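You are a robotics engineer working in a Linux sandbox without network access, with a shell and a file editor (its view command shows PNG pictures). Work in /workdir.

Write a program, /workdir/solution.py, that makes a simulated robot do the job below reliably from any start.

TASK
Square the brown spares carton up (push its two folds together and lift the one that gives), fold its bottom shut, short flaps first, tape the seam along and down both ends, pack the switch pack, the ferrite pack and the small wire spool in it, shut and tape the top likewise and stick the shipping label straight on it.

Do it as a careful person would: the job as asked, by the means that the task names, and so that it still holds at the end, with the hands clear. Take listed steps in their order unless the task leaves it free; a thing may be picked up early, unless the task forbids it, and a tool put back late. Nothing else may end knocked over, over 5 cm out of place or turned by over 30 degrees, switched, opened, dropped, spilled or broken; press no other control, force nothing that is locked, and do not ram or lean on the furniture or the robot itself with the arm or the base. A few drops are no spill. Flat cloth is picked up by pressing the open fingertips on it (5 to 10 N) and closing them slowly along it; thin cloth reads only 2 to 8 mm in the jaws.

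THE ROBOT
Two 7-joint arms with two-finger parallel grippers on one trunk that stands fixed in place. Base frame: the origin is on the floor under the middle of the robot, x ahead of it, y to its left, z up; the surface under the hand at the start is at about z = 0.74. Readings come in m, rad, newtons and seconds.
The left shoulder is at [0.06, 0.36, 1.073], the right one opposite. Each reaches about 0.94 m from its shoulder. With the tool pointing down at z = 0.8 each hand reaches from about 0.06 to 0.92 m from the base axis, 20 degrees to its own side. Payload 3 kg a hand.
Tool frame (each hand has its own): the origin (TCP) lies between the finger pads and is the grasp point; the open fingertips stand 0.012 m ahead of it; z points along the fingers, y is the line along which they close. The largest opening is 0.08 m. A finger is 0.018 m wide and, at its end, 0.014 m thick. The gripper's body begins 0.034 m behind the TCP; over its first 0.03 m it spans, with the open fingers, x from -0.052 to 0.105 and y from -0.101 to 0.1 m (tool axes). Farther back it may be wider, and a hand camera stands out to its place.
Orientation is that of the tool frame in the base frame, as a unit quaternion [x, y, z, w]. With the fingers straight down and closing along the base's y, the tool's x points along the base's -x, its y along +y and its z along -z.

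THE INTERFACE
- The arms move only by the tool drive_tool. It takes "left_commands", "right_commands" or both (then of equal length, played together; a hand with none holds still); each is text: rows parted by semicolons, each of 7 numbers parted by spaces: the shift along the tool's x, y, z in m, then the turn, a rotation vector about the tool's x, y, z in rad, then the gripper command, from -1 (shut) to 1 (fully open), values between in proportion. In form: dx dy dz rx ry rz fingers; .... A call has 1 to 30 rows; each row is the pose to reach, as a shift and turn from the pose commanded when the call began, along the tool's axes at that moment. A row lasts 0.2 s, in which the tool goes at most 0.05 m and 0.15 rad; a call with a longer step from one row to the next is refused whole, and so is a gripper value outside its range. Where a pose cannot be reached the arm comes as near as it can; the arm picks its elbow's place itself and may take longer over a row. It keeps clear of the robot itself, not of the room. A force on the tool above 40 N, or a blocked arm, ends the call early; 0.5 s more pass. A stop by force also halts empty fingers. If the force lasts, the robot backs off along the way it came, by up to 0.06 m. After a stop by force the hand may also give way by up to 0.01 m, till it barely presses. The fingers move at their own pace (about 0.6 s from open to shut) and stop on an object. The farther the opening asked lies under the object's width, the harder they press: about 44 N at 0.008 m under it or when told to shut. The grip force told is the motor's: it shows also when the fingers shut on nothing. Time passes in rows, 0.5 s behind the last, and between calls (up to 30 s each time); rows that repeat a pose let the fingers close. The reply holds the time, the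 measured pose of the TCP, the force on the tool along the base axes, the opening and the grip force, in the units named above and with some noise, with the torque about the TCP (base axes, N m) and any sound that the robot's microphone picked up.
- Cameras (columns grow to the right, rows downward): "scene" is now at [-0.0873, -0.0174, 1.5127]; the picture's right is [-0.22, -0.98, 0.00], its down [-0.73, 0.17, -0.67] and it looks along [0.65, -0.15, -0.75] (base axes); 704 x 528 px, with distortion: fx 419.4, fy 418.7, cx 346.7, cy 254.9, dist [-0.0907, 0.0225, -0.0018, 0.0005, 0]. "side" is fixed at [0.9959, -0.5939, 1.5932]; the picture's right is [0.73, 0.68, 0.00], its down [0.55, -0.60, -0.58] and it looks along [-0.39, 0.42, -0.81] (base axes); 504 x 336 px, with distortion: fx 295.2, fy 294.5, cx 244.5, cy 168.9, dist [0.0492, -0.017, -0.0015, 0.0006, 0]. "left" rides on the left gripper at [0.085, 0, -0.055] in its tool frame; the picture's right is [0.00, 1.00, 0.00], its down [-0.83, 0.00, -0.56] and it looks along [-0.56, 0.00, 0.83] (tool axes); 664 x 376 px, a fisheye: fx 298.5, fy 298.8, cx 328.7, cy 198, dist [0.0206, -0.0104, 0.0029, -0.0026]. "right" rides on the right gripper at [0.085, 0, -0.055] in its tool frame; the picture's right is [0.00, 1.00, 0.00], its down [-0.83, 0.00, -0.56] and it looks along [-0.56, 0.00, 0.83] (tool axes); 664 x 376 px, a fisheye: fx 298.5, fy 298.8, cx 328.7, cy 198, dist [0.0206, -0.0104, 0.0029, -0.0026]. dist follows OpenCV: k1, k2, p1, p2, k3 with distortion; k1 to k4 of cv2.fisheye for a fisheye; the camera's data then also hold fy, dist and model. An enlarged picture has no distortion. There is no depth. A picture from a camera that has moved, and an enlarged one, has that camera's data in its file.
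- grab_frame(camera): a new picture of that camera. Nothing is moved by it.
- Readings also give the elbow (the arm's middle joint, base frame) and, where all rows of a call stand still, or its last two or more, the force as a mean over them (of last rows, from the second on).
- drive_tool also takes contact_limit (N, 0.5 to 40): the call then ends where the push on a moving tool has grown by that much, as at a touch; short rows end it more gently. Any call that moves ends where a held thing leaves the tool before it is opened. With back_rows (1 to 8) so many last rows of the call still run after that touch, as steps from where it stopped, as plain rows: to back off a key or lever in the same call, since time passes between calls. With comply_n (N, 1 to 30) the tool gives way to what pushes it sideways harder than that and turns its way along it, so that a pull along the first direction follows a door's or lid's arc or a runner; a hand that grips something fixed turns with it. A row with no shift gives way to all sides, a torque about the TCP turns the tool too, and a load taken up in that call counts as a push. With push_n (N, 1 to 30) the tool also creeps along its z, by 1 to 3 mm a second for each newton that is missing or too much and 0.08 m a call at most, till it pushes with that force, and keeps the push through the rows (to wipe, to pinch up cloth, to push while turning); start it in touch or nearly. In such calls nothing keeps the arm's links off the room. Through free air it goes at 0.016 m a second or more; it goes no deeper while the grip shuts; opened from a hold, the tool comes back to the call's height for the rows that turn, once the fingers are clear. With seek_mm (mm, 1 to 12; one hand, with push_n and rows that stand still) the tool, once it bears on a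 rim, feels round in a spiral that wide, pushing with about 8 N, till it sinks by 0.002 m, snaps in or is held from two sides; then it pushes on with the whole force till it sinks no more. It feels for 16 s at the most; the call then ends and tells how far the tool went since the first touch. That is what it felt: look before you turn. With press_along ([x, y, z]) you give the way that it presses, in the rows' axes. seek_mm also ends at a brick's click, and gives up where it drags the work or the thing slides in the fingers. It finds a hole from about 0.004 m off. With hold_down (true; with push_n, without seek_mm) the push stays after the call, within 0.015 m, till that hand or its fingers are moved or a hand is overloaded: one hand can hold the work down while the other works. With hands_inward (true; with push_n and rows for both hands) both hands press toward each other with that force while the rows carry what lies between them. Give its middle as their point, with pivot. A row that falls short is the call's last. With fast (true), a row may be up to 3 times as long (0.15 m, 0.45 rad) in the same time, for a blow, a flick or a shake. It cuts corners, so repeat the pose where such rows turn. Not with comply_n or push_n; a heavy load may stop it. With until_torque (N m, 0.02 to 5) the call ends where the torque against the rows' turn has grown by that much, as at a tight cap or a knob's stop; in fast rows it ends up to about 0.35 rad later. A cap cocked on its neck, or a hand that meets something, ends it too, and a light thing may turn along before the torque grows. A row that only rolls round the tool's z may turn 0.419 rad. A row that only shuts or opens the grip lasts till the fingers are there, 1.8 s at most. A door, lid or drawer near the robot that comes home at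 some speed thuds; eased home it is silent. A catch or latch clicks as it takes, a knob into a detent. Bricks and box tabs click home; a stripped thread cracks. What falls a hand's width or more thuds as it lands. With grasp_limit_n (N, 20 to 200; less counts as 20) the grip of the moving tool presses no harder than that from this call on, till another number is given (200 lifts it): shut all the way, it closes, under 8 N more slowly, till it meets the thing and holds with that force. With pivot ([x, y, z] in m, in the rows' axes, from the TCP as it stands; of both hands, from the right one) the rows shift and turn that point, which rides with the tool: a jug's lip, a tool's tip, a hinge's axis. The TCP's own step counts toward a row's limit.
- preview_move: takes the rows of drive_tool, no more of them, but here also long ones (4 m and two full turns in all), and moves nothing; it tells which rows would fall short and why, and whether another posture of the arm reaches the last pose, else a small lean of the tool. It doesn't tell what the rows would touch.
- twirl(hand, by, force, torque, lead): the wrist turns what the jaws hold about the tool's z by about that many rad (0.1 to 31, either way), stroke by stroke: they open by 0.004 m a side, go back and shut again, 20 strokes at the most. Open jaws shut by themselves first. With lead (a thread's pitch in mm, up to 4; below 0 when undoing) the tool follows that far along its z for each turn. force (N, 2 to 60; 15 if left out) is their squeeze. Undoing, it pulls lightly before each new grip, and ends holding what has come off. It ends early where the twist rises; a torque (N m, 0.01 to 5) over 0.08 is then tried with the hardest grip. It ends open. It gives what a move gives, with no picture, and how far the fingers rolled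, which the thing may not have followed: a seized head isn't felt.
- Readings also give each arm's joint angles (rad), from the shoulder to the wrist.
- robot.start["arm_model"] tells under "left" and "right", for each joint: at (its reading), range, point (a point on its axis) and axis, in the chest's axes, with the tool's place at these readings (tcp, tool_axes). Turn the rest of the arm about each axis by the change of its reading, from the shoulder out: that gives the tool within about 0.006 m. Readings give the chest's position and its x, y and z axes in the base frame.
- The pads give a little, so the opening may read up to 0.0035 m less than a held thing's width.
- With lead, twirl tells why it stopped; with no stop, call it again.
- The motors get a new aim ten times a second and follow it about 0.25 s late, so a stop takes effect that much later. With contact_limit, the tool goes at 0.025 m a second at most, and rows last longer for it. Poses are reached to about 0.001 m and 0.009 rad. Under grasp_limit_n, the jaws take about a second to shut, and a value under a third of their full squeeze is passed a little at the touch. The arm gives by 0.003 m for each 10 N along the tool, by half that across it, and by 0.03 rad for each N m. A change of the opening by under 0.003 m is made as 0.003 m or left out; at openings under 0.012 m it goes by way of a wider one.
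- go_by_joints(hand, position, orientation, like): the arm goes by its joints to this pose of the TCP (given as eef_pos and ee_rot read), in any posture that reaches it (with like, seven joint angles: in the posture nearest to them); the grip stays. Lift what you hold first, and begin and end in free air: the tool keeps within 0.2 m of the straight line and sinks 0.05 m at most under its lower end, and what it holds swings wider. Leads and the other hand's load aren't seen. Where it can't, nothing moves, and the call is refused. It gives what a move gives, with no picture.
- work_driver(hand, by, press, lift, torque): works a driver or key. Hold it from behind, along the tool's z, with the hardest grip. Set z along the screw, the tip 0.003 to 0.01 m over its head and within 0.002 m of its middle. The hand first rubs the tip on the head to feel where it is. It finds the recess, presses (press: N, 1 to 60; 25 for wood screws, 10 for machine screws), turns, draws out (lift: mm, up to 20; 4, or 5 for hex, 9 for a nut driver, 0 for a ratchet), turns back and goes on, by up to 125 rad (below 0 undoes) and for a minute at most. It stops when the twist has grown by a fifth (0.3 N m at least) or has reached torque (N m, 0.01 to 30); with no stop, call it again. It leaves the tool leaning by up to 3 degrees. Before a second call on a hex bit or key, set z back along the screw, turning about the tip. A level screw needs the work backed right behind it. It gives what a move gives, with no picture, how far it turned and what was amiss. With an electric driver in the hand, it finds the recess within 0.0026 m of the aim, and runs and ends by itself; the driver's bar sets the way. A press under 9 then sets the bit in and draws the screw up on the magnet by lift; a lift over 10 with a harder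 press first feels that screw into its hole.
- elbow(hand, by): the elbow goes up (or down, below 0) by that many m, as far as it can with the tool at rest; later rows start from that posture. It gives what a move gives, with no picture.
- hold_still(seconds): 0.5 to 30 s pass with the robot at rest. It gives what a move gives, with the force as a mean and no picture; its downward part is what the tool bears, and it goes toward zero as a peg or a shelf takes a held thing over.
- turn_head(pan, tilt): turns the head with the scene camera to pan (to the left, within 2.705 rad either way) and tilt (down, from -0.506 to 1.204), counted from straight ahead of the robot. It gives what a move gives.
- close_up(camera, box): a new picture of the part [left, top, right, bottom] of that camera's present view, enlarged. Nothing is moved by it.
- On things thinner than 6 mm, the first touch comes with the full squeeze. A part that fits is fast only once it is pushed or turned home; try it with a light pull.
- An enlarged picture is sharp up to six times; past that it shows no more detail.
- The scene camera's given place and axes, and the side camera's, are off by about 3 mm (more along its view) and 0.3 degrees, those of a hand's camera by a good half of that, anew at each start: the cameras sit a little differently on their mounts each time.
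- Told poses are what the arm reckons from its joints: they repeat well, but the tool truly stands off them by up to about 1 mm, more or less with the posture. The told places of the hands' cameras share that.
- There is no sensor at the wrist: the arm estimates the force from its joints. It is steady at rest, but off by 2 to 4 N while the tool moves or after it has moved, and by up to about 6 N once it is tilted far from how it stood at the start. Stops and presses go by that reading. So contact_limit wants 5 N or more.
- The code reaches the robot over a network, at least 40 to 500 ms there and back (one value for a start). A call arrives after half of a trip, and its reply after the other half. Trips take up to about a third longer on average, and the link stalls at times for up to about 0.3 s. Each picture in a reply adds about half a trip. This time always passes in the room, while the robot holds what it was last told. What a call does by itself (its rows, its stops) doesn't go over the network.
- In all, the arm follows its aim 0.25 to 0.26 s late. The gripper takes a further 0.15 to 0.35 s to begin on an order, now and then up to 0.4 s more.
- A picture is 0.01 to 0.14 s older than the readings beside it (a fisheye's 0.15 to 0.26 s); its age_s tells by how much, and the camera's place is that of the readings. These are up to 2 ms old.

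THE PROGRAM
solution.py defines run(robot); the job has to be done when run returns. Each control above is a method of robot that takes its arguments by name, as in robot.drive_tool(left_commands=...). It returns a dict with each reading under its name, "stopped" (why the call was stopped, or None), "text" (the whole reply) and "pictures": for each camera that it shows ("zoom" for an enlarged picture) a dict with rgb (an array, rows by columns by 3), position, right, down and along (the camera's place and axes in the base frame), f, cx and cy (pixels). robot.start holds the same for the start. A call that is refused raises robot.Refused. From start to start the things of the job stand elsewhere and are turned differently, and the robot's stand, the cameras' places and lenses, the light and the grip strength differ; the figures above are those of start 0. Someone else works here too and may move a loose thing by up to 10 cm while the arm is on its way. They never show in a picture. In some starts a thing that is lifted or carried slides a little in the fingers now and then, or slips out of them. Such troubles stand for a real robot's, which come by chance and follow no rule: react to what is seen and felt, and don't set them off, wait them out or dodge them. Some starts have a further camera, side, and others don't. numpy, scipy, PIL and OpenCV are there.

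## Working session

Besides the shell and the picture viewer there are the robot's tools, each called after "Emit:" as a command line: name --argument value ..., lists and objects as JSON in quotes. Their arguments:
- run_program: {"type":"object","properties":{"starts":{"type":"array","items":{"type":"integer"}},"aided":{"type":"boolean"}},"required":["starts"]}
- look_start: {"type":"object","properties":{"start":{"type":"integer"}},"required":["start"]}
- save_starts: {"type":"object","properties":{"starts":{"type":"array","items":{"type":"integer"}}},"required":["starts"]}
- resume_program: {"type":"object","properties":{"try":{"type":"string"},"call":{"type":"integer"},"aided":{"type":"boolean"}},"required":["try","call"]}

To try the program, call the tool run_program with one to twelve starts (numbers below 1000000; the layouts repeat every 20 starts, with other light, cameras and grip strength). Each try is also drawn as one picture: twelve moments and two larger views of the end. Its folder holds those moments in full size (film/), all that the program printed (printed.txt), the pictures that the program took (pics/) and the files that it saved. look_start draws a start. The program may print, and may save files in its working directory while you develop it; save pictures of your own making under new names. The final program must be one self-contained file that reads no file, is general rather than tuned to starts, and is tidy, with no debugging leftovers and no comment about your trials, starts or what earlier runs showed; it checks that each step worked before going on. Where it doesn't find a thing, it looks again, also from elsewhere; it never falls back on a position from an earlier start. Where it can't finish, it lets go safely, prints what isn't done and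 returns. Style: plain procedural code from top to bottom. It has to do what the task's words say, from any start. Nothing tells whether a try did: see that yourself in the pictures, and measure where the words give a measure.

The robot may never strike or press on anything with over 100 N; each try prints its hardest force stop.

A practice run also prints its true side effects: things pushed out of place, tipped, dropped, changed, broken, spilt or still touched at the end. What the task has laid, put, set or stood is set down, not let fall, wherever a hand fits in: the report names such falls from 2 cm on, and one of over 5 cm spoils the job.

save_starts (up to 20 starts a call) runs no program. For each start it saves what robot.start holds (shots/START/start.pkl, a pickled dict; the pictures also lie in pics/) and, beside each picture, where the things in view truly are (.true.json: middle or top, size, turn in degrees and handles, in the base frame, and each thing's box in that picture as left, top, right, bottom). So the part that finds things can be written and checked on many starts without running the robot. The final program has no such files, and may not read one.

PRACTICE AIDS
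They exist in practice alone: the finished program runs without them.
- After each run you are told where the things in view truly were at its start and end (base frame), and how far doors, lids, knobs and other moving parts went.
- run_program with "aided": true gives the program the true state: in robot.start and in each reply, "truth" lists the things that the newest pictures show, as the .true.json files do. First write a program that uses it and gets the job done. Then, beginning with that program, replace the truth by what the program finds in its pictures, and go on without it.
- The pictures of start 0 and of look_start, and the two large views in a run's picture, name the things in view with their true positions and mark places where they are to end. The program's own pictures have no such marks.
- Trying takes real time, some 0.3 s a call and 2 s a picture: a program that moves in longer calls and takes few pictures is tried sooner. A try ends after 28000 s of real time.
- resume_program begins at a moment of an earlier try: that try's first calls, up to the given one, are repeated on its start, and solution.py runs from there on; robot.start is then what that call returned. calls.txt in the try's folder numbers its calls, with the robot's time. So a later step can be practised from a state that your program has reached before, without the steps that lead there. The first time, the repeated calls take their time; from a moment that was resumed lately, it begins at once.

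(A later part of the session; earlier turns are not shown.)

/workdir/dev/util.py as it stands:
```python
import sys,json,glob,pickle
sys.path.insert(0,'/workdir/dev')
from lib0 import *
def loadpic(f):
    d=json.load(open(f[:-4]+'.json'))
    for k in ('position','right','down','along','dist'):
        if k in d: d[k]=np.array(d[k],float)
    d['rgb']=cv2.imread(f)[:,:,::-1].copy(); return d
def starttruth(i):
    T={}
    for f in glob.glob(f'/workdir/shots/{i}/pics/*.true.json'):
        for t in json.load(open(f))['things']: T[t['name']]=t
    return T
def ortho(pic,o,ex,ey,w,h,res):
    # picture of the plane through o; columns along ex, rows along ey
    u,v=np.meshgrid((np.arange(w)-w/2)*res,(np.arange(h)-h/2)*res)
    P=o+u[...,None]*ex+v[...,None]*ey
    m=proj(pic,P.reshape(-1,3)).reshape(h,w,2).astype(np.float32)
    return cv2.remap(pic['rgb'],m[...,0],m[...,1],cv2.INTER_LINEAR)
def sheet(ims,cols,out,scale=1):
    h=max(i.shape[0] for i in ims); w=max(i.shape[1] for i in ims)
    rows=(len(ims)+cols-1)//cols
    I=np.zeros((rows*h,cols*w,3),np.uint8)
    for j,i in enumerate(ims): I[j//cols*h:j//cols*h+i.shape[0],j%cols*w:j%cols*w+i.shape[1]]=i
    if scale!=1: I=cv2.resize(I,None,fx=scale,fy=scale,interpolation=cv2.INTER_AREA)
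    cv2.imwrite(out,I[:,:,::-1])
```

Emit:
run_program --starts '[0,21,32,36]' --aided true

```text
start 0: the program ran to its end; ended at 35 s after 49 calls; force stops 0; side effects: spares label is still touched; picture: runs/061_start0/film.png
truly, at the start (base frame, m): brown spares carton middle [0.625, -0.314, 0.742], turned -85.0 degrees; switch pack middle [0.493, -0.01, 0.757], turned -102.0 degrees; brown spares carton inside top [0.585, -0.317, 0.818], turned -85.0 degrees; ferrite pack middle [0.602, -0.035, 0.756], turned -157.0 degrees; small wire spool middle [0.588, 0.104, 0.756], turned 76.0 degrees; shipping label middle [0.716, 0.101, 0.815], turned -89.0 degrees; brown spares carton left bottom flap middle [0.542, -0.285, 0.748], turned to 0.0 degrees (shut 90.0, open 0.0); brown spares carton front bottom flap middle [0.541, -0.321, 0.742], turned to 0.0 degrees (shut 90.0, open 0.0); brown spares carton left wall middle [0.622, -0.279, 0.748], turned to 2.0 degrees (shut 90.0, open 0.0); brown spares carton back bottom flap middle [0.554, -0.47, 0.751], turned to 0.0 degrees (shut 90.0, open 0.0); brown spares carton back wall middle [0.637, -0.463, 0.751], turned to 178.0 degrees (shut 90.0, open 0.0); label feeder middle [0.749, 0.102, 0.777], turned -89.0 degrees; brown spares carton left top flap middle [0.701, -0.272, 0.748], turned to 0.0 degrees (shut 90.0, open 0.0); brown spares carton front top flap middle [0.708, -0.307, 0.742], turned to 0.0 degrees (shut 90.0, open 0.0); brown spares carton back top flap middle [0.721, -0.456, 0.751], turned to 0.0 degrees (shut 90.0, open 0.0); red tape gun middle [0.62, -0.642, 0.769], turned 10.0 degrees
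truly, at the end (base frame, m): brown spares carton middle [0.625, -0.314, 0.742], turned -85.0 degrees; switch pack middle [0.493, -0.01, 0.757], turned -102.0 degrees; brown spares carton inside top [0.585, -0.317, 0.818], turned -85.0 degrees; ferrite pack middle [0.602, -0.035, 0.756], turned -157.0 degrees; small wire spool middle [0.62, 0.105, 0.756], turned 76.0 degrees; shipping label middle [0.698, 0.101, 0.912], turned -89.0 degrees; label feeder middle [0.749, 0.102, 0.777], turned -89.0 degrees; brown spares carton left top flap middle [0.701, -0.272, 0.748], turned to 0.0 degrees (shut 90.0, open 0.0); brown spares carton left wall middle [0.622, -0.279, 0.748], turned to 2.0 degrees (shut 90.0, open 0.0); brown spares carton back bottom flap middle [0.554, -0.47, 0.751], turned to 0.0 degrees (shut 90.0, open 0.0)
truly, parts that move: brown spares carton left bottom flap turns from 90 (shut) to 0 (open) degrees: 0 at the start, 0 to 0 on the way, 0 at the end; brown spares carton front bottom flap turns from 90 (shut) to 0 (open) degrees: 0 at the start, 0 to 0 on the way, 0 at the end; brown spares carton left wall turns from 90 (shut) to 0 (open) degrees: 2 at the start, 2 to 2 on the way, 2 at the end; brown spares carton back bottom flap turns from 90 (shut) to 0 (open) degrees: 0 at the start, 0 to 0 on the way, 0 at the end; brown spares carton back wall turns from 90 (shut) to 0 (open) degrees: 178 at the start, 178 to 178 on the way, 178 at the end; brown spares carton left top flap turns from 90 (shut) to 0 (open) degrees: 0 at the start, 0 to 0 on the way, 0 at the end; brown spares carton front top flap turns from 90 (shut) to 0 (open) degrees: 0 at the start, 0 to 0 on the way, 0 at the end; brown spares carton back top flap turns from 90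 (shut) to 0 (open) degrees: 0 at the start, 0 to 0 on the way, 0 at the end

start 21: the program ran to its end; ended at 78 s after 37 calls; force stops 0; side effects: none; picture: runs/061_start21/film.png
truly, at the start (base frame, m): brown spares carton middle [0.511, -0.291, 0.742], turned -93.0 degrees; switch pack middle [0.402, -0.052, 0.757], turned 120.0 degrees; brown spares carton inside top [0.472, -0.289, 0.818], turned -93.0 degrees; ferrite pack middle [0.552, -0.056, 0.756], turned 134.0 degrees; small wire spool middle [0.427, 0.105, 0.756], turned 120.0 degrees; shipping label middle [0.596, 0.088, 0.815], turned -87.0 degrees; brown spares carton front bottom flap middle [0.427, -0.286, 0.742], turned to 0.0 degrees (shut 90.0, open 0.0); brown spares carton back bottom flap middle [0.419, -0.436, 0.751], turned to 0.0 degrees (shut 90.0, open 0.0); brown spares carton back wall middle [0.503, -0.441, 0.751], turned to 178.0 degrees (shut 90.0, open 0.0); brown spares carton left bottom flap middle [0.433, -0.252, 0.748], turned to 0.0 degrees (shut 90.0, open 0.0); brown spares carton left wall middle [0.513, -0.256, 0.748], turned to 2.0 degrees (shut 90.0, open 0.0); brown spares carton right bottom flap middle [0.421, -0.471, 0.744], turned to -0.0 degrees (shut 90.0, open 0.0); brown spares carton front top flap middle [0.595, -0.296, 0.742], turned to 0.0 degrees (shut 90.0, open 0.0); brown spares carton back top flap middle [0.586, -0.445, 0.751], turned to 0.0 degrees (shut 90.0, open 0.0); brown spares carton left top flap middle [0.593, -0.26, 0.748], turned to 0.0 degrees (shut 90.0, open 0.0); label feeder middle [0.628, 0.09, 0.777], turned -87.0 degrees
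truly, at the end (base frame, m): switch pack middle [0.402, -0.052, 0.757], turned 120.0 degrees; brown spares carton inside top [0.474, -0.241, 0.818], turned -94.0 degrees; ferrite pack middle [0.557, -0.048, 0.756], turned 136.0 degrees; small wire spool middle [0.427, 0.105, 0.756], turned 120.0 degrees; shipping label middle [0.596, 0.088, 0.815], turned -87.0 degrees; brown spares carton back bottom flap middle [0.423, -0.361, 0.831], turned to 0.0 degrees (shut 90.0, open 0.0); brown spares carton left bottom flap middle [0.437, -0.189, 0.788], turned to 0.0 degrees (shut 90.0, open 0.0); brown spares carton front bottom flap middle [0.43, -0.238, 0.742], turned to 0.0 degrees (shut 90.0, open 0.0); brown spares carton back wall middle [0.506, -0.366, 0.831], turned to 145.5 degrees (shut 90.0, open 0.0); brown spares carton left wall middle [0.517, -0.194, 0.788], turned to 34.5 degrees (shut 90.0, open 0.0); brown spares carton right bottom flap middle [0.424, -0.411, 0.785], turned to -0.0 degrees (shut 90.0, open 0.0); brown spares carton right wall middle [0.503, -0.416, 0.785], turned to 34.5 degrees (shut 90.0, open 0.0); brown spares carton left top flap middle [0.597, -0.199, 0.788], turned to 0.0 degrees (shut 90.0, open 0.0); brown spares carton back top flap middle [0.59, -0.371, 0.831], turned to 0.0 degrees (shut 90.0, open 0.0); brown spares carton front top flap middle [0.598, -0.248, 0.742], turned to 0.0 degrees (shut 90.0, open 0.0); brown spares carton right top flap middle [0.583, -0.42, 0.785], turned to -0.0 degrees (shut 90.0, open 0.0)
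truly, parts that move: brown spares carton front bottom flap turns from 90 (shut) to 0 (open) degrees: 0 at the start, 0 to 0 on the way, 0 at the end; brown spares carton back bottom flap turns from 90 (shut) to 0 (open) degrees: 0 at the start, 0 to 0 on the way, 0 at the end; brown spares carton back wall turns from 90 (shut) to 0 (open) degrees: 178 at the start, 115.4 to 178 on the way, 145.5 at the end; brown spares carton left bottom flap turns from 90 (shut) to 0 (open) degrees: 0 at the start, 0 to 0 on the way, 0 at the end; brown spares carton left wall turns from 90 (shut) to 0 (open) degrees: 2 at the start, 2 to 64.6 on the way, 34.5 at the end; brown spares carton right bottom flap turns from 90 (shut) to 0 (open) degrees: -0 at the start, -0 to -0 on the way, -0 at the end; brown spares carton front top flap turns from 90 (shut) to 0 (open) degrees: 0 at the start, 0 to 0 on the way, 0 at the end; brown spares carton back top flap turns from 90 (shut) to 0 (open) degrees: 0 at the start, 0 to 0 on the way, 0 at the end
FAILED at step 2 RuntimeError('a move ended early (out of reach)')

start 32: the program ran to its end; ended at 217 s after 107 calls; force stops 0; side effects: spares carton back bottom is still touched; spares carton front bottom is still touched; spares gun is still touched; picture: runs/061_start32/film.png
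truly, at the start (base frame, m): brown spares carton middle [0.669, -0.155, 0.742], turned -84.0 degrees; switch pack middle [0.562, 0.087, 0.757], turned 10.0 degrees; brown spares carton inside top [0.629, -0.159, 0.818], turned -84.0 degrees; ferrite pack middle [0.691, 0.113, 0.756], turned 161.0 degrees; small wire spool middle [0.618, 0.224, 0.756], turned 91.0 degrees; shipping label middle [0.771, 0.24, 0.815], turned -97.0 degrees; brown spares carton front bottom flap middle [0.585, -0.163, 0.742], turned to 0.0 degrees (shut 90.0, open 0.0); brown spares carton back bottom flap middle [0.6, -0.312, 0.751], turned to 0.0 degrees (shut 90.0, open 0.0); brown spares carton left bottom flap middle [0.586, -0.128, 0.748], turned to 0.0 degrees (shut 90.0, open 0.0); brown spares carton back wall middle [0.684, -0.304, 0.751], turned to 178.0 degrees (shut 90.0, open 0.0); brown spares carton left wall middle [0.665, -0.12, 0.748], turned to 2.0 degrees (shut 90.0, open 0.0); brown spares carton left top flap middle [0.745, -0.112, 0.748], turned to 0.0 degrees (shut 90.0, open 0.0); brown spares carton front top flap middle [0.752, -0.147, 0.742], turned to 0.0 degrees (shut 90.0, open 0.0); brown spares carton back top flap middle [0.767, -0.296, 0.751], turned to 0.0 degrees (shut 90.0, open 0.0); label feeder middle [0.804, 0.236, 0.777], turned -97.0 degrees; red tape gun middle [0.693, -0.533, 0.769], turned 16.0 degrees
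truly, at the end (base frame, m): brown spares carton middle [0.618, -0.309, 0.861], turned 4.0 degrees; switch pack middle [0.562, 0.087, 0.757], turned 10.0 degrees; brown spares carton inside top [0.612, -0.232, 0.901], turned 4.0 degrees; ferrite pack middle [0.691, 0.113, 0.756], turned 161.0 degrees; small wire spool middle [0.618, 0.224, 0.756], turned 91.0 degrees; shipping label middle [0.771, 0.24, 0.815], turned -97.0 degrees; brown spares carton left bottom flap middle [0.541, -0.238, 0.903], turned to 89.7 degrees (shut 90.0, open 0.0); brown spares carton front bottom flap middle [0.615, -0.271, 0.907], turned to 90.0 degrees (shut 90.0, open 0.0); brown spares carton back bottom flap middle [0.614, -0.193, 0.907], turned to 90.0 degrees (shut 90.0, open 0.0); red tape gun middle [0.763, -0.429, 1.053], turned -16.0 degrees; brown spares carton left wall middle [0.503, -0.239, 0.861], turned to 88.5 degrees (shut 90.0, open 0.0); brown spares carton back wall middle [0.611, -0.155, 0.861], turned to 91.5 degrees (shut 90.0, open 0.0); brown spares carton right bottom flap middle [0.688, -0.226, 0.903], turned to 89.7 degrees (shut 90.0, open 0.0); brown spares carton left top flap middle [0.502, -0.239, 0.782], turned to -1.3 degrees (shut 90.0, open 0.0); brown spares carton right wall middle [0.726, -0.224, 0.861], turned to 88.5 degrees (shut 90.0, open 0.0); brown spares carton front top flap middle [0.617, -0.307, 0.778], turned to 2.2 degrees (shut 90.0, open 0.0)
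truly, parts that move: brown spares carton front bottom flap turns from 90 (shut) to 0 (open) degrees: 0 at the start, -103.7 to 90.3 on the way, 90 at the end; brown spares carton back bottom flap turns from 90 (shut) to 0 (open) degrees: 0 at the start, -102.9 to 90.3 on the way, 90 at the end; brown spares carton left bottom flap turns from 90 (shut) to 0 (open) degrees: 0 at the start, 0 to 90 on the way, 89.7 at the end; brown spares carton back wall turns from 90 (shut) to 0 (open) degrees: 178 at the start, 45 to 178 on the way, 91.5 at the end; brown spares carton left wall turns from 90 (shut) to 0 (open) degrees: 2 at the start, 2 to 135 on the way, 88.5 at the end; brown spares carton left top flap turns from 90 (shut) to 0 (open) degrees: 0 at the start, -1.4 to 0 on the way, -1.3 at the end; brown spares carton front top flap turns from 90 (shut) to 0 (open) degrees: 0 at the start, -2.5 to 2.6 on the way, 2.2 at the end; brown spares carton back top flap turns from 90 (shut) to 0 (open) degrees: 0 at the start, -0.3 to 4.3 on the way, 2.8 at the end
FAILED at step 7 RuntimeError('a move ended early (out of reach)')

start 36: the program ran to its end; ended at 222 s after 115 calls; force stops 1, the hardest at 40 N; side effects: spares carton back bottom is still touched; spares carton front bottom is still touched; spares gun is still touched; picture: runs/061_start36/film.png
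truly, at the start (base frame, m): brown spares carton middle [0.479, -0.062, 0.742], turned -93.0 degrees; switch pack middle [0.417, 0.214, 0.757], turned -89.0 degrees; brown spares carton inside top [0.44, -0.059, 0.818], turned -93.0 degrees; ferrite pack middle [0.513, 0.177, 0.756], turned -108.0 degrees; small wire spool middle [0.454, 0.323, 0.756], turned 88.0 degrees; shipping label middle [0.605, 0.289, 0.815], turned -95.0 degrees; brown spares carton back wall middle [0.472, -0.211, 0.751], turned to 178.0 degrees (shut 90.0, open 0.0); brown spares carton back top flap middle [0.555, -0.216, 0.751], turned to 0.0 degrees (shut 90.0, open 0.0); brown spares carton front top flap middle [0.563, -0.066, 0.742], turned to 0.0 degrees (shut 90.0, open 0.0); brown spares carton left wall middle [0.481, -0.026, 0.748], turned to 2.0 degrees (shut 90.0, open 0.0); brown spares carton left top flap middle [0.561, -0.031, 0.748], turned to 0.0 degrees (shut 90.0, open 0.0); brown spares carton back bottom flap middle [0.388, -0.207, 0.751], turned to 0.0 degrees (shut 90.0, open 0.0); brown spares carton front bottom flap middle [0.396, -0.057, 0.742], turned to 0.0 degrees (shut 90.0, open 0.0); brown spares carton left bottom flap middle [0.401, -0.022, 0.748], turned to 0.0 degrees (shut 90.0, open 0.0); label feeder middle [0.638, 0.286, 0.777], turned -95.0 degrees; red tape gun middle [0.55, -0.449, 0.769], turned 13.0 degrees
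truly, at the end (base frame, m): brown spares carton middle [0.555, -0.197, 0.861], turned 22.0 degrees; switch pack middle [0.417, 0.214, 0.757], turned -89.0 degrees; brown spares carton inside top [0.526, -0.126, 0.901], turned 22.0 degrees; ferrite pack middle [0.513, 0.177, 0.756], turned -108.0 degrees; small wire spool middle [0.454, 0.323, 0.756], turned 88.0 degrees; shipping label middle [0.605, 0.289, 0.815], turned -95.0 degrees; brown spares carton left bottom flap middle [0.461, -0.154, 0.903], turned to 89.6 degrees (shut 90.0, open 0.0); brown spares carton front bottom flap middle [0.54, -0.161, 0.908], turned to 88.0 degrees (shut 90.0, open 0.0); brown spares carton back bottom flap middle [0.517, -0.088, 0.908], turned to 88.4 degrees (shut 90.0, open 0.0); red tape gun middle [0.55, -0.449, 0.769], turned 13.0 degrees; brown spares carton left wall middle [0.425, -0.167, 0.861], turned to 87.4 degrees (shut 90.0, open 0.0); brown spares carton back wall middle [0.503, -0.052, 0.861], turned to 92.6 degrees (shut 90.0, open 0.0); brown spares carton right bottom flap middle [0.596, -0.095, 0.903], turned to 89.7 degrees (shut 90.0, open 0.0); brown spares carton left top flap middle [0.424, -0.167, 0.782], turned to -1.3 degrees (shut 90.0, open 0.0); brown spares carton right wall middle [0.632, -0.082, 0.861], turned to 87.4 degrees (shut 90.0, open 0.0); brown spares carton front top flap middle [0.555, -0.196, 0.778], turned to 1.0 degrees (shut 90.0, open 0.0)
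truly, parts that move: brown spares carton back wall turns from 90 (shut) to 0 (open) degrees: 178 at the start, 45 to 178 on the way, 92.6 at the end; brown spares carton back top flap turns from 90 (shut) to 0 (open) degrees: 0 at the start, -1 to 5.9 on the way, 3.5 at the end; brown spares carton front top flap turns from 90 (shut) to 0 (open) degrees: 0 at the start, -2.7 to 2.4 on the way, 1 at the end; brown spares carton left wall turns from 90 (shut) to 0 (open) degrees: 2 at the start, 2 to 135 on the way, 87.4 at the end; brown spares carton left top flap turns from 90 (shut) to 0 (open) degrees: 0 at the start, -1.4 to 0 on the way, -1.3 at the end; brown spares carton back bottom flap turns from 90 (shut) to 0 (open) degrees: 0 at the start, -102.2 to 90.3 on the way, 88.4 at the end; brown spares carton front bottom flap turns from 90 (shut) to 0 (open) degrees: 0 at the start, -104.3 to 90.3 on the way, 88 at the end; brown spares carton left bottom flap turns from 90 (shut) to 0 (open) degrees: 0 at the start, 0 to 91 on the way, 89.6 at the end
FAILED at step 7 RuntimeError('a move ended early (stopped in row 5 (right hand): the force on the tool passed its limit at 40 N (the readings are from after the stop); the commanded pose is now the measured one)')
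```

```bash
cd /workdir && cut -c1-230 runs/061_start0/log.txt; for s in 21 32 36; do echo "--- $s"; grep -v "^  File\|^    " runs/061_start$s/log.txt | cut -c1-230 | tail -16; grep '>>' runs/061_start$s/log.txt | cut -c1-250; done; ls runs/061_start0/pics; cat dev/sheet.py
```

```text
0 == survey #0
  see#5 lying_carton s q0.94 (0.621 -0.313) 5 2 
  see#6 tape gun s q0.78 (0.625 -0.647) 9 
1 == label_test #6
  see#7 shipping label s q0.97 (0.710 0.102) 1 ERR -5.6 1.1 0.1
[np.float64(0.29285794230809026), np.float64(1.1277877953974567)]
  plan label_test 0.29 {'l': array([-1.82,  1.03,  2.35,  2.39, -0.78,  1.48, -0.73])}
  see#11 shipping label l q0.95 (0.715 0.101) 1 ERR -1.4 0.2 0.5
#13 at label t=23 L [0.6704 0.1003 0.8216] [-0.7 -1.2  0.3] w0.0256 R [ 0.4    -0.5999  1.1501] [-1.5  0.7  1.1] w0.0800 
    {'name': 'shipping label', 'centre': [0.716, 0.101, 0.815], 'size': [0.07, 0.1, 0.0], 'yaw': -89.0, 'tilt': 0, 'foot_top_z': [0.814, 0.816]}
#19 pinched t=25 L [0.6725 0.1003 0.8302] [ 3.5 -0.3 16.1] w0.0008 R [ 0.3997 -0.5999  1.1502] [-1.1  0.8  0.8] w0.0800 
    {'name': 'shipping label', 'centre': [0.718, 0.101, 0.824], 'size': [0.07, 0.1, 0.0], 'yaw': -89.0, 'tilt': 0, 'foot_top_z': [0.815, 0.832]}
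#25 lift1 t=27 L [0.6712 0.1003 0.8336] [ 3.7 -2.2  0. ] w0.0004 R [ 0.4001 -0.5999  1.1501] [-0.7  0.9  1.3] w0.0800 
    {'name': 'shipping label', 'centre': [0.716, 0.101, 0.826], 'size': [0.07, 0.1, 0.0], 'yaw': -89.0, 'tilt': 1, 'foot_top_z': [0.815, 0.836]}
#31 lift2 t=30 L [0.6803 0.1006 0.8581] [ 0.  -1.6 -1.1] w0.0002 R [ 0.4    -0.5999  1.1501] [-0.8  0.8  1.3] w0.0800 
    {'name': 'shipping label', 'centre': [0.722, 0.101, 0.838], 'size': [0.07, 0.1, 0.0], 'yaw': -89.0, 'tilt': 26, 'foot_top_z': [0.815, 0.86]}
#37 lift3 t=32 L [0.6801 0.1005 0.9239] [-2.1 -2.  -2.8] w0.0002 R [ 0.3999 -0.6     1.1501] [-0.6  0.6  1.3] w0.0800 
    {'name': 'shipping label', 'centre': [0.711, 0.101, 0.888], 'size': [0.07, 0.1, 0.0], 'yaw': -89.0, 'tilt': 52, 'foot_top_z': [0.849, 0.926]}
#43 p70 t=35 L [0.6842 0.1006 0.9567] [ 0.9 -0.2 -1.2] w0.0002 R [ 0.4    -0.5998  1.1501] [-0.2  0.   0.5] w0.0800 
    {'name': 'shipping label', 'centre': [0.698, 0.101, 0.912], 'size': [0.07, 0.1, 0.0], 'yaw': -89.0, 'tilt': 73, 'foot_top_z': [0.864, 0.959]}
#49 end t=35 L [0.6842 0.1006 0.9567] [ 0.9 -0.2 -1.2] w0.0002 R [ 0.4    -0.5998  1.1501] [-0.2  0.   0.5] w0.0800 ([0.625, -0.314, 0.742], -85.0, 0) bb=0 lt=0 lw=2
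--- 21
  plan see_lying 0.02 {'l': None, 'r': None}
  see#10 lying_carton lrs q0.87 (0.512 -0.294) -3 2 ERR 1.1 -3.1 -0.2 0.0
  plan slide 0.01 {'r': None}
  plan see_lying 0.02 {'l': None, 'r': None}
  see#21 lying_carton lrs q0.88 (0.516 -0.239) -3 2 ERR 1.4 -3.7 -0.5 0.0
  plan push_folds 0.01 {'l': None, 'r': None}
  plan see_lying 0.02 {'l': None, 'r': None}
  see#32 lying_carton lrs q0.84 (0.515 -0.245) -3 35 ERR 1.3 -2.2 0.5 0.6
2 == stand_up #32
  plan stand_up 0.04 {'l': None}
   >>#35 ['left hand out of reach, approached as far as the arm can: row 8 (row 8: the arm would meet the other arm; short by 0.006 m and 0.017 rad)']
   >>#36 ['left hand out of reach, approached as far as the arm can: row 1 (row 1: the arm would meet the other arm; short by 0.015 m and 0.017 rad)']
#%d'%(f.__name__,D['n'])); f(*a)
RuntimeError: a move ended early (out of reach)

#37 fail t=77 L [ 0.3668 -0.2403  0.9329] [-2.9  0.   1.9] w0.0600 R [ 0.4    -0.6002  1.15  ] [-1.7  0.1  0.5] w0.0800 None bb=0 bt=0 bw=146 fb=0 ft=0 lb=0 lt=0 lw=34 rb=-0 rt=-0 rw=34
   >>#35 ['left hand out of reach, approached as far as the arm can: row 8 (row 8: the arm would meet the other arm; short by 0.006 m and 0.017 rad)']
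   >>#36 ['left hand out of reach, approached as far as the arm can: row 1 (row 1: the arm would meet the other arm; short by 0.015 m and 0.017 rad)']
--- 32
6 == fold_long_flaps #74
  plan fold_long_flaps 0.18 {'l': None, 'r': None}
#78 short flaps held t=154 L [ 0.5644 -0.0363  1.0263] [-0.3  2.2  0.5] w0.0796 R [ 0.655  -0.2744  0.9096] [-2.8 -2.4 14.1] w0.0598 ([0.617, -0.311, 0.861], 4.0, 90) bb=-52 bt=1 bw=93 fb=-53 ft=-0 lb=85 lw=87 rb=85 rt=1 rw=87
#82 left flap t=166 L [ 0.5735 -0.1918  0.9311] [-0.1 -0.6  6.2] w0.0796 R [ 0.6551 -0.2741  0.9061] [-1.7  0.2  6.1] w0.0603 ([0.616, -0.308, 0.861], 4.0, 90) bb=80 bt=4 bw=92 fb=-57 ft=-2 lb=89 lw=88 rb=89 rt=1 rw=88
#87 right flap t=180 L [ 0.574  -0.1924  0.9281] [-0.2 -1.5  6.8] w0.0796 R [ 0.6592 -0.2664  0.9249] [-0.4  1.2  7.7] w0.0640 ([0.617, -0.307, 0.861], 4.0, 90) bb=84 bt=4 bw=92 fb=89 ft=1 lb=90 lw=88 rb=90 rt=1 rw=88
#92 taken over t=190 L [ 0.5706 -0.2361  0.9243] [-1.   1.7  9.5] w0.0801 R [ 0.6615 -0.3184  1.0203] [ 1.3 -1.5 -0.8] w0.0640 ([0.617, -0.309, 0.861], 4.0, 90) bb=90 bt=2 bw=92 fb=90 ft=2 lb=90 lt=-1 lw=88 rb=90 rw=88
  plan see_standing 0.03 {'r': None}
  see#95 standing_carton rs q0.58 (0.615 -0.230) 3 89 88 88 88 88 ERR 1.6 2.1 -0.9 0.5 -1.7 -1.7 -2.5 -2.1
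7 == take_gun #95
  plan take_gun 1.47 {'r': array([-0.48, -0.61,  0.5 ,  2.32,  0.29,  1.38, -0.36])}
  see#99 tape gun r q0.89 (0.694 -0.533) 16 ERR 1.0 -0.2 -0.1
  see#101 tape gun r q0.78 (0.696 -0.533) 16 ERR 2.7 0.3 0.0
   >>#106 ['right hand out of reach, approached as far as the arm can: row 16 (row 16: the arm is stretched; short by 0.023 m and 0.14 rad)']
RuntimeError: a move ended early (out of reach)

#107 fail t=216 L [ 0.5706 -0.2356  0.9243] [-0.1  2.3  8.7] w0.0799 R [ 0.7174 -0.4238  1.0692] [ 0.5 -2.3 -4.6] w0.0220 ([0.618, -0.309, 0.861], 4.0, 90) bb=90 bw=92 fb=90 ft=2 lb=90 lt=-1 lw=88 rb=90 rw=88
   >>#106 ['right hand out of reach, approached as far as the arm can: row 16 (row 16: the arm is stretched; short by 0.023 m and 0.14 rad)']
--- 36
  plan fold_long_flaps 0.33 {'l': array([-0.66, -0.72,  0.38,  2.54,  1.05,  1.42, -1.82]), 'r': array([-1.91,  1.16,  2.36,  2.53, -0.86,  1.29, -1.11])}
#89 short flaps held t=173 L [0.4216 0.044  1.0275] [0.3 0.2 0.3] w0.0799 R [ 0.5802 -0.1535  0.9071] [-2.5  0.5  8.9] w0.0596 ([0.555, -0.203, 0.861], 22.0, 90) bb=-51 bt=1 bw=93 fb=-56 ft=0 lb=88 lw=87 rb=89 rt=1 rw=87
#93 left flap t=183 L [ 0.4786 -0.1008  0.9285] [ 1.6 -2.6  5.9] w0.0799 R [ 0.5804 -0.1534  0.9048] [-0.2  1.6  5.6] w0.0599 ([0.554, -0.199, 0.861], 22.0, 90) bb=83 bt=6 bw=93 fb=-59 ft=-3 lb=91 lw=87 rb=91 rt=1 rw=87
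#98 right flap t=196 L [ 0.4787 -0.1002  0.9257] [ 1.6 -1.4  5.7] w0.0799 R [ 0.582  -0.1448  0.9242] [-2.   2.6  6.9] w0.0636 ([0.554, -0.196, 0.861], 22.0, 90) bb=88 bt=4 bw=93 fb=90 ft=0 lb=90 lw=87 rb=90 rt=1 rw=87
#103 taken over t=206 L [ 0.4881 -0.1426  0.9243] [ 0.2 -0.6  8.6] w0.0799 R [ 0.6009 -0.1933  1.0193] [-3.   1.1 -1.9] w0.0636 ([0.555, -0.196, 0.861], 22.0, 90) bb=90 bt=4 bw=93 fb=90 ft=1 lb=90 lt=-1 lw=87 rb=90 rw=87
  plan see_standing 0.04 {'r': None}
  see#106 standing_carton rs q0.55 (0.530 -0.121) 22 87 88 88 89 89 ERR 0.1 3.0 0.5 -0.0 -1.7 -1.8 -1.5 -1.3
7 == take_gun #106
  plan take_gun 0.24 {'r': array([-0.49, -0.61,  0.51,  2.32,  0.29,  1.38, -0.34])}
  see#110 tape gun r q0.96 (0.552 -0.449) 14 ERR 1.9 -0.2 0.9
  see#112 tape gun r q0.83 (0.554 -0.448) 14 ERR 3.5 0.7 1.1
   >>#114 ['stopped in row 5 (right hand): the force on the tool passed its limit at 40 N (the readings are from after the stop); the commanded pose is now the measured one']
  ~~~~^^^^^^^^^^^^^^^^^^^^^^^^^^^^
RuntimeError: a move ended early (stopped in row 5 (right hand): the force on the tool passed its limit at 40 N (the readings are from after the stop); the commanded pose is now the measured one)

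#115 fail t=222 L [ 0.4884 -0.143   0.9262] [0.7 0.1 5. ] w0.0799 R [ 0.5127 -0.4761  0.7571] [-1.1  0.8  0.4] w0.0518 ([0.555, -0.197, 0.861], 22.0, 90) bb=88 bw=93 fb=88 ft=1 lb=90 lt=-1 lw=87 rb=90 rw=87
   >>#114 ['stopped in row 5 (right hand): the force on the tool passed its limit at 40 N (the readings are from after the stop); the commanded pose is now the measured one']
000_left.json
000_left.png
000_right.json
000_right.png
000_scene.json
000_scene.png
000_side.json
000_side.png
006_scene.json
006_scene.png
007_scene.json
007_scene.png
008_scene.json
008_scene.png
013_left.json
013_left.png
017_side.json
017_side.png
018_zoom.json
018_zoom.png
019_scene.json
019_scene.png
020_zoom.json
020_zoom.png
021_left.json
021_left.png
023_side.json
023_side.png
024_zoom.json
024_zoom.png
025_scene.json
025_scene.png
026_zoom.json
026_zoom.png
027_left.json
027_left.png
029_side.json
029_side.png
030_zoom.json
030_zoom.png
031_scene.json
031_scene.png
032_zoom.json
032_zoom.png
033_left.json
033_left.png
035_side.json
035_side.png
036_zoom.json
036_zoom.png
037_scene.json
037_scene.png
038_zoom.json
038_zoom.png
039_left.json
039_left.png
041_side.json
041_side.png
042_zoom.json
042_zoom.png
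043_scene.json
043_scene.png
044_zoom.json
044_zoom.png
045_left.json
045_left.png
047_side.json
047_side.png
048_zoom.json
048_zoom.png
049_scene.json
049_scene.png
050_zoom.json
050_zoom.png
051_left.json
051_left.png
052_scene.json
052_scene.png
from util import *
# usage: sheet.py glob cols scale
fs=[]
for g in sys.argv[3:]: fs+=sorted(glob.glob(g))
ims=[]
for f in fs:
    i=cv2.imread(f)[:,:,::-1].copy(); cv2.putText(i,os.path.basename(f)[:-4],(5,22),0,0.8,(255,255,0),2); ims.append(i)
sheet(ims,int(sys.argv[1]),'/workdir/pics/a.png',float(sys.argv[2]))
```

```bash
cd /workdir/dev && python3 - <<'E'
import cv2,numpy as np
d='/workdir/runs/061_start0/pics/'
rows=[]
for k in (18,24,36,42,48):
    a=[cv2.imread(d+'%03d_%s.png'%(k+o,n)) for o,n in ((0,'zoom'),(2,'zoom'),(3,'left'))]
    rows.append(np.hstack([cv2.resize(i,(int(i.shape[1]*260/i.shape[0]),260)) for i in a]))
w=min(r.shape[1] for r in rows); cv2.imwrite('/workdir/pics/a.png',np.vstack([r[:,:w] for r in rows]))
E
```

```text
(no output)
```

View /workdir/pics/a.png

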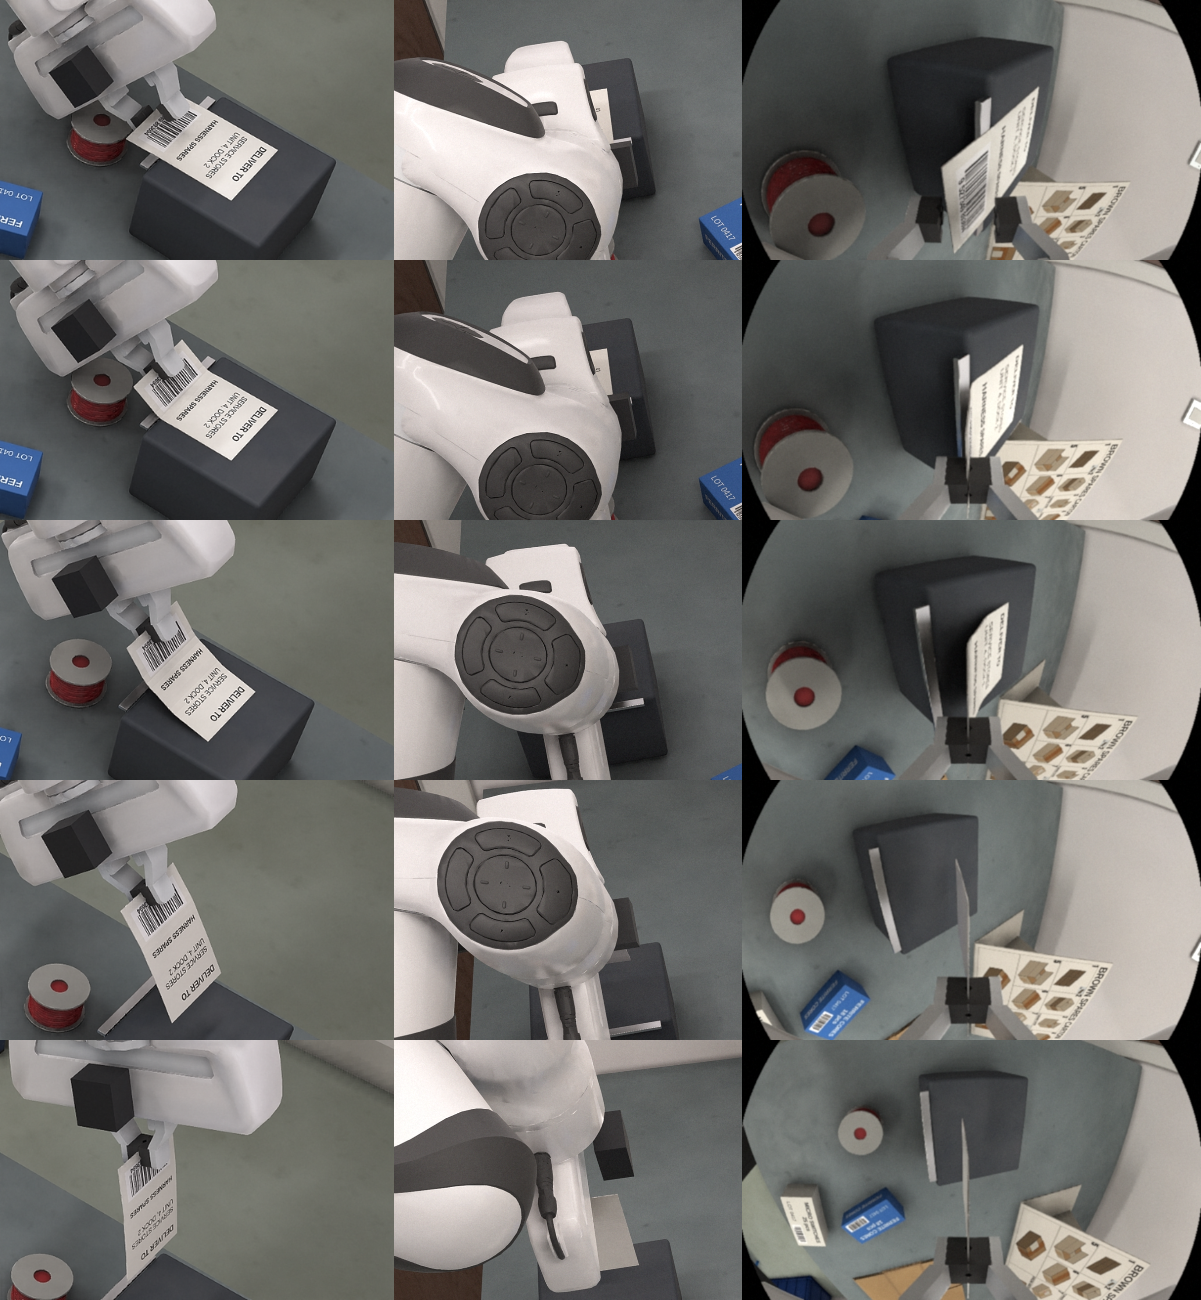

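```bash
cd /workdir && tail -12 runs/061_start36/calls.txt | cut -c1-400; tail -8 runs/061_start36/joints.txt; tail -6 runs/061_start32/joints.txt; tail -3 runs/061_start21/joints.txt; grep "see#\|^#" runs/061_start32/log.txt | cut -c1-200 | head -24; ls runs/061_start36/pics | tail -8
```

```text
104 207.8 s drive_tool
105 207.8 s grab_frame
106 207.9 s grab_frame
107 210.2 s drive_tool
108 214.0 s go_by_joints
109 216.5 s drive_tool
110 216.6 s grab_frame
111 218.0 s drive_tool
112 218.0 s grab_frame
113 219.6 s drive_tool
114 221.6 s drive_tool
115 221.7 s grab_frame
(108, 'go_by_joints', 214.0, [-1.175, -0.841, 2.053, 2.025, 2.042, 0.408, -1.408], [-0.475, -0.609, 0.497, 2.325, 0.284, 1.374, -0.344])
(109, 'drive_tool', 216.5, [-1.173, -0.843, 2.051, 2.026, 2.044, 0.41, -1.408], [-0.641, 0.143, 0.386, 2.489, -0.103, 0.522, -0.393])
(110, 'grab_frame', 216.5, [-1.173, -0.843, 2.051, 2.026, 2.044, 0.41, -1.408], [-0.641, 0.143, 0.386, 2.489, -0.103, 0.522, -0.393])
(111, 'drive_tool', 218.0, [-1.173, -0.843, 2.051, 2.026, 2.042, 0.41, -1.407], [-0.646, 0.3, 0.347, 2.496, -0.274, 0.375, -0.297])
(112, 'grab_frame', 218.0, [-1.173, -0.843, 2.051, 2.026, 2.042, 0.41, -1.407], [-0.646, 0.3, 0.347, 2.496, -0.274, 0.375, -0.297])
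(113, 'drive_tool', 219.6, [-1.173, -0.843, 2.051, 2.026, 2.04, 0.41, -1.405], [-0.559, 0.449, 0.239, 2.454, -0.386, 0.271, -0.216])
(114, 'drive_tool', 221.6, [-1.169, -0.84, 2.047, 2.028, 2.032, 0.41, -1.398], [-0.543, 0.476, 0.22, 2.445, -0.4, 0.251, -0.206])
(115, 'grab_frame', 221.6, [-1.169, -0.84, 2.047, 2.028, 2.032, 0.41, -1.398], [-0.543, 0.476, 0.22, 2.445, -0.4, 0.251, -0.206])
(102, 'drive_tool', 207.2, [1.569, 0.965, -0.908, 1.581, 1.819, 0.635, -1.447], [-0.593, 0.742, 0.269, 1.862, -0.337, 0.581, -0.391])
(103, 'drive_tool', 208.9, [1.569, 0.965, -0.908, 1.581, 1.819, 0.635, -1.447], [-0.586, 0.764, 0.26, 1.852, -0.342, 0.567, -0.387])
(104, 'drive_tool', 210.7, [1.569, 0.965, -0.908, 1.581, 1.819, 0.635, -1.447], [-0.588, 0.764, 0.262, 1.854, -0.34, 0.567, -0.386])
(105, 'drive_tool', 212.4, [1.569, 0.965, -0.908, 1.581, 1.819, 0.635, -1.447], [-0.6, 0.7, 0.279, 1.874, -0.321, 0.616, -0.4])
(106, 'drive_tool', 216.5, [1.569, 0.963, -0.906, 1.58, 1.815, 0.635, -1.443], [-0.415, 1.157, 0.422, 0.396, 0.396, 2.225, 0.567])
(107, 'grab_frame', 216.5, [1.569, 0.963, -0.906, 1.58, 1.815, 0.635, -1.443], [-0.415, 1.157, 0.422, 0.396, 0.396, 2.225, 0.567])
(35, 'drive_tool', 76.4, [0.887, 0.499, 0.374, 1.868, -1.26, 0.908, 0.456], [-0.567, -0.452, -0.044, 2.327, -0.017, 1.264, -0.6])
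(36, 'drive_tool', 77.4, [0.887, 0.501, 0.374, 1.868, -1.26, 0.906, 0.456], [-0.565, -0.452, -0.044, 2.327, -0.017, 1.264, -0.6])
(37, 'grab_frame', 77.4, [0.887, 0.501, 0.374, 1.868, -1.26, 0.906, 0.456], [-0.565, -0.452, -0.044, 2.327, -0.017, 1.264, -0.6])
  see#5 lying_carton s q0.96 (0.669 -0.151) 6 2 
  see#6 tape gun s q0.75 (0.697 -0.530) 14 
  see#10 lying_carton lrs q0.91 (0.669 -0.154) 6 2 ERR -0.1 0.7 -0.5 0.0
  see#21 lying_carton lrs q0.86 (0.670 -0.160) 5 35 ERR 1.2 0.3 -0.5 1.0
#27 at flap t=50 L [ 0.5721 -0.2073  0.8311] [-1.  -0.6 -0.5] w0.0601 R [ 0.3997 -0.6004  1.1503] [ 0.3 -0.6 -0.1] w0.0801 None bb=0 bt=0 bw=146 fb=0 ft=0 lb=0 lt=0 lw=34 rb=-0 rt=-0 rw=34
#29 lifted t=53 L [ 0.5922 -0.2075  0.9109] [-2.8 -0.8 -1.2] w0.0033 R [ 0.3997 -0.6004  1.1503] [ 0.3 -1.2 -0.1] w0.0801 None bb=-4 bt=-0 bw=158 fb=0 ft=2 lb=0 lt=-1 lw=22 rb=-0 rt=1 rw=22
#32 hanging t=60 L [ 0.575  -0.1784  0.9768] [-1.2  0.  -0.2] w0.0033 R [ 0.3996 -0.6004  1.1503] [ 0.  -0.6 -1.2] w0.0801 ([0.557, -0.286, 0.865], 4.0, 89) bb=-1 bt=-0 bw=136 fb=0 ft=1 lb=0 lt=-1 lw=
#36 standing t=66 L [ 0.5747 -0.1789  1.035 ] [-1.6  1.  -2.2] w0.0517 R [ 0.3997 -0.6004  1.1503] [-0.1 -1.2 -1. ] w0.0801 ([0.554, -0.285, 0.861], 4.0, 90) bb=-0 bt=-0 bw=138 fb=0 ft=1 lb=0 lt=-1 lw
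  see#40 standing_carton lrs q0.81 (0.607 -0.229) 3 43 1 1 0 -0 ERR 0.8 -0.5 -0.7 0.3 1.1 0.7 0.2 -0.5
#47 pinched t=95 L [ 0.5755 -0.1791  0.9649] [-0.7 -0.5 -0.5] w0.0033 R [ 0.6377 -0.2795  0.965 ] [ 1.1 -1.4  0.4] w0.0033 ([0.554, -0.285, 0.861], 4.0, 90) bb=0 bt=-0 bw=138 fb=0 ft=1 lb=0 lt=-1 lw=4
#49 bent t=100 L [ 0.4637 -0.1474  0.9522] [ 9.4 -0.9 -0.2] w0.0033 R [ 0.7496 -0.3096  0.9515] [-8.3  1.6  1.6] w0.0033 ([0.664, -0.279, 0.861], 4.0, 90) bb=-40 bt=1 bw=45 fb=-40 lb=0 lt=-1 lw=135 rb
#53 squared t=106 L [ 0.4897 -0.1246  1.0625] [-1.1  0.  -1. ] w0.0284 R [ 0.7107 -0.3367  1.0667] [ 1.4 -1.4 -1.8] w0.0284 ([0.612, -0.306, 0.861], 3.0, 90) bb=-20 bw=91 fb=-20 ft=0 lb=0 lt=-1 lw=89 
  see#57 standing_carton lrs q0.86 (0.609 -0.231) 3 89 1 0 -20 -19 ERR -0.3 -1.6 0.2 0.3 1.3 0.3 -0.4 0.6
  see#65 standing_carton lrs q0.79 (0.610 -0.232) 3 88 1 0 -53 -53 ERR 0.2 -0.2 -0.5 0.8 1.1 0.0 -0.5 -0.6
  see#74 standing_carton lrs q0.84 (0.617 -0.235) 3 86 46 47 -54 -53 ERR 1.4 -1.1 -0.5 0.0 0.7 2.0 -1.1 -0.1
#78 short flaps held t=154 L [ 0.5644 -0.0363  1.0263] [-0.3  2.2  0.5] w0.0796 R [ 0.655  -0.2744  0.9096] [-2.8 -2.4 14.1] w0.0598 ([0.617, -0.311, 0.861], 4.0, 90) bb=-52 bt=1 bw=93 fb=-53 ft=-0 lb
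#82 left flap t=166 L [ 0.5735 -0.1918  0.9311] [-0.1 -0.6  6.2] w0.0796 R [ 0.6551 -0.2741  0.9061] [-1.7  0.2  6.1] w0.0603 ([0.616, -0.308, 0.861], 4.0, 90) bb=80 bt=4 bw=92 fb=-57 ft=-2 lb=89 lw=8
#87 right flap t=180 L [ 0.574  -0.1924  0.9281] [-0.2 -1.5  6.8] w0.0796 R [ 0.6592 -0.2664  0.9249] [-0.4  1.2  7.7] w0.0640 ([0.617, -0.307, 0.861], 4.0, 90) bb=84 bt=4 bw=92 fb=89 ft=1 lb=90 lw=88
#92 taken over t=190 L [ 0.5706 -0.2361  0.9243] [-1.   1.7  9.5] w0.0801 R [ 0.6615 -0.3184  1.0203] [ 1.3 -1.5 -0.8] w0.0640 ([0.617, -0.309, 0.861], 4.0, 90) bb=90 bt=2 bw=92 fb=90 ft=2 lb=90 lt=-1
  see#95 standing_carton rs q0.58 (0.615 -0.230) 3 89 88 88 88 88 ERR 1.6 2.1 -0.9 0.5 -1.7 -1.7 -2.5 -2.1
  see#99 tape gun r q0.89 (0.694 -0.533) 16 ERR 1.0 -0.2 -0.1
  see#101 tape gun r q0.78 (0.696 -0.533) 16 ERR 2.7 0.3 0.0
#107 fail t=216 L [ 0.5706 -0.2356  0.9243] [-0.1  2.3  8.7] w0.0799 R [ 0.7174 -0.4238  1.0692] [ 0.5 -2.3 -4.6] w0.0220 ([0.618, -0.309, 0.861], 4.0, 90) bb=90 bw=92 fb=90 ft=2 lb=90 lt=-1 lw=88 rb=
125_scene.json
125_scene.png
129_right.json
129_right.png
131_right.json
131_right.png
135_scene.json
135_scene.png
```

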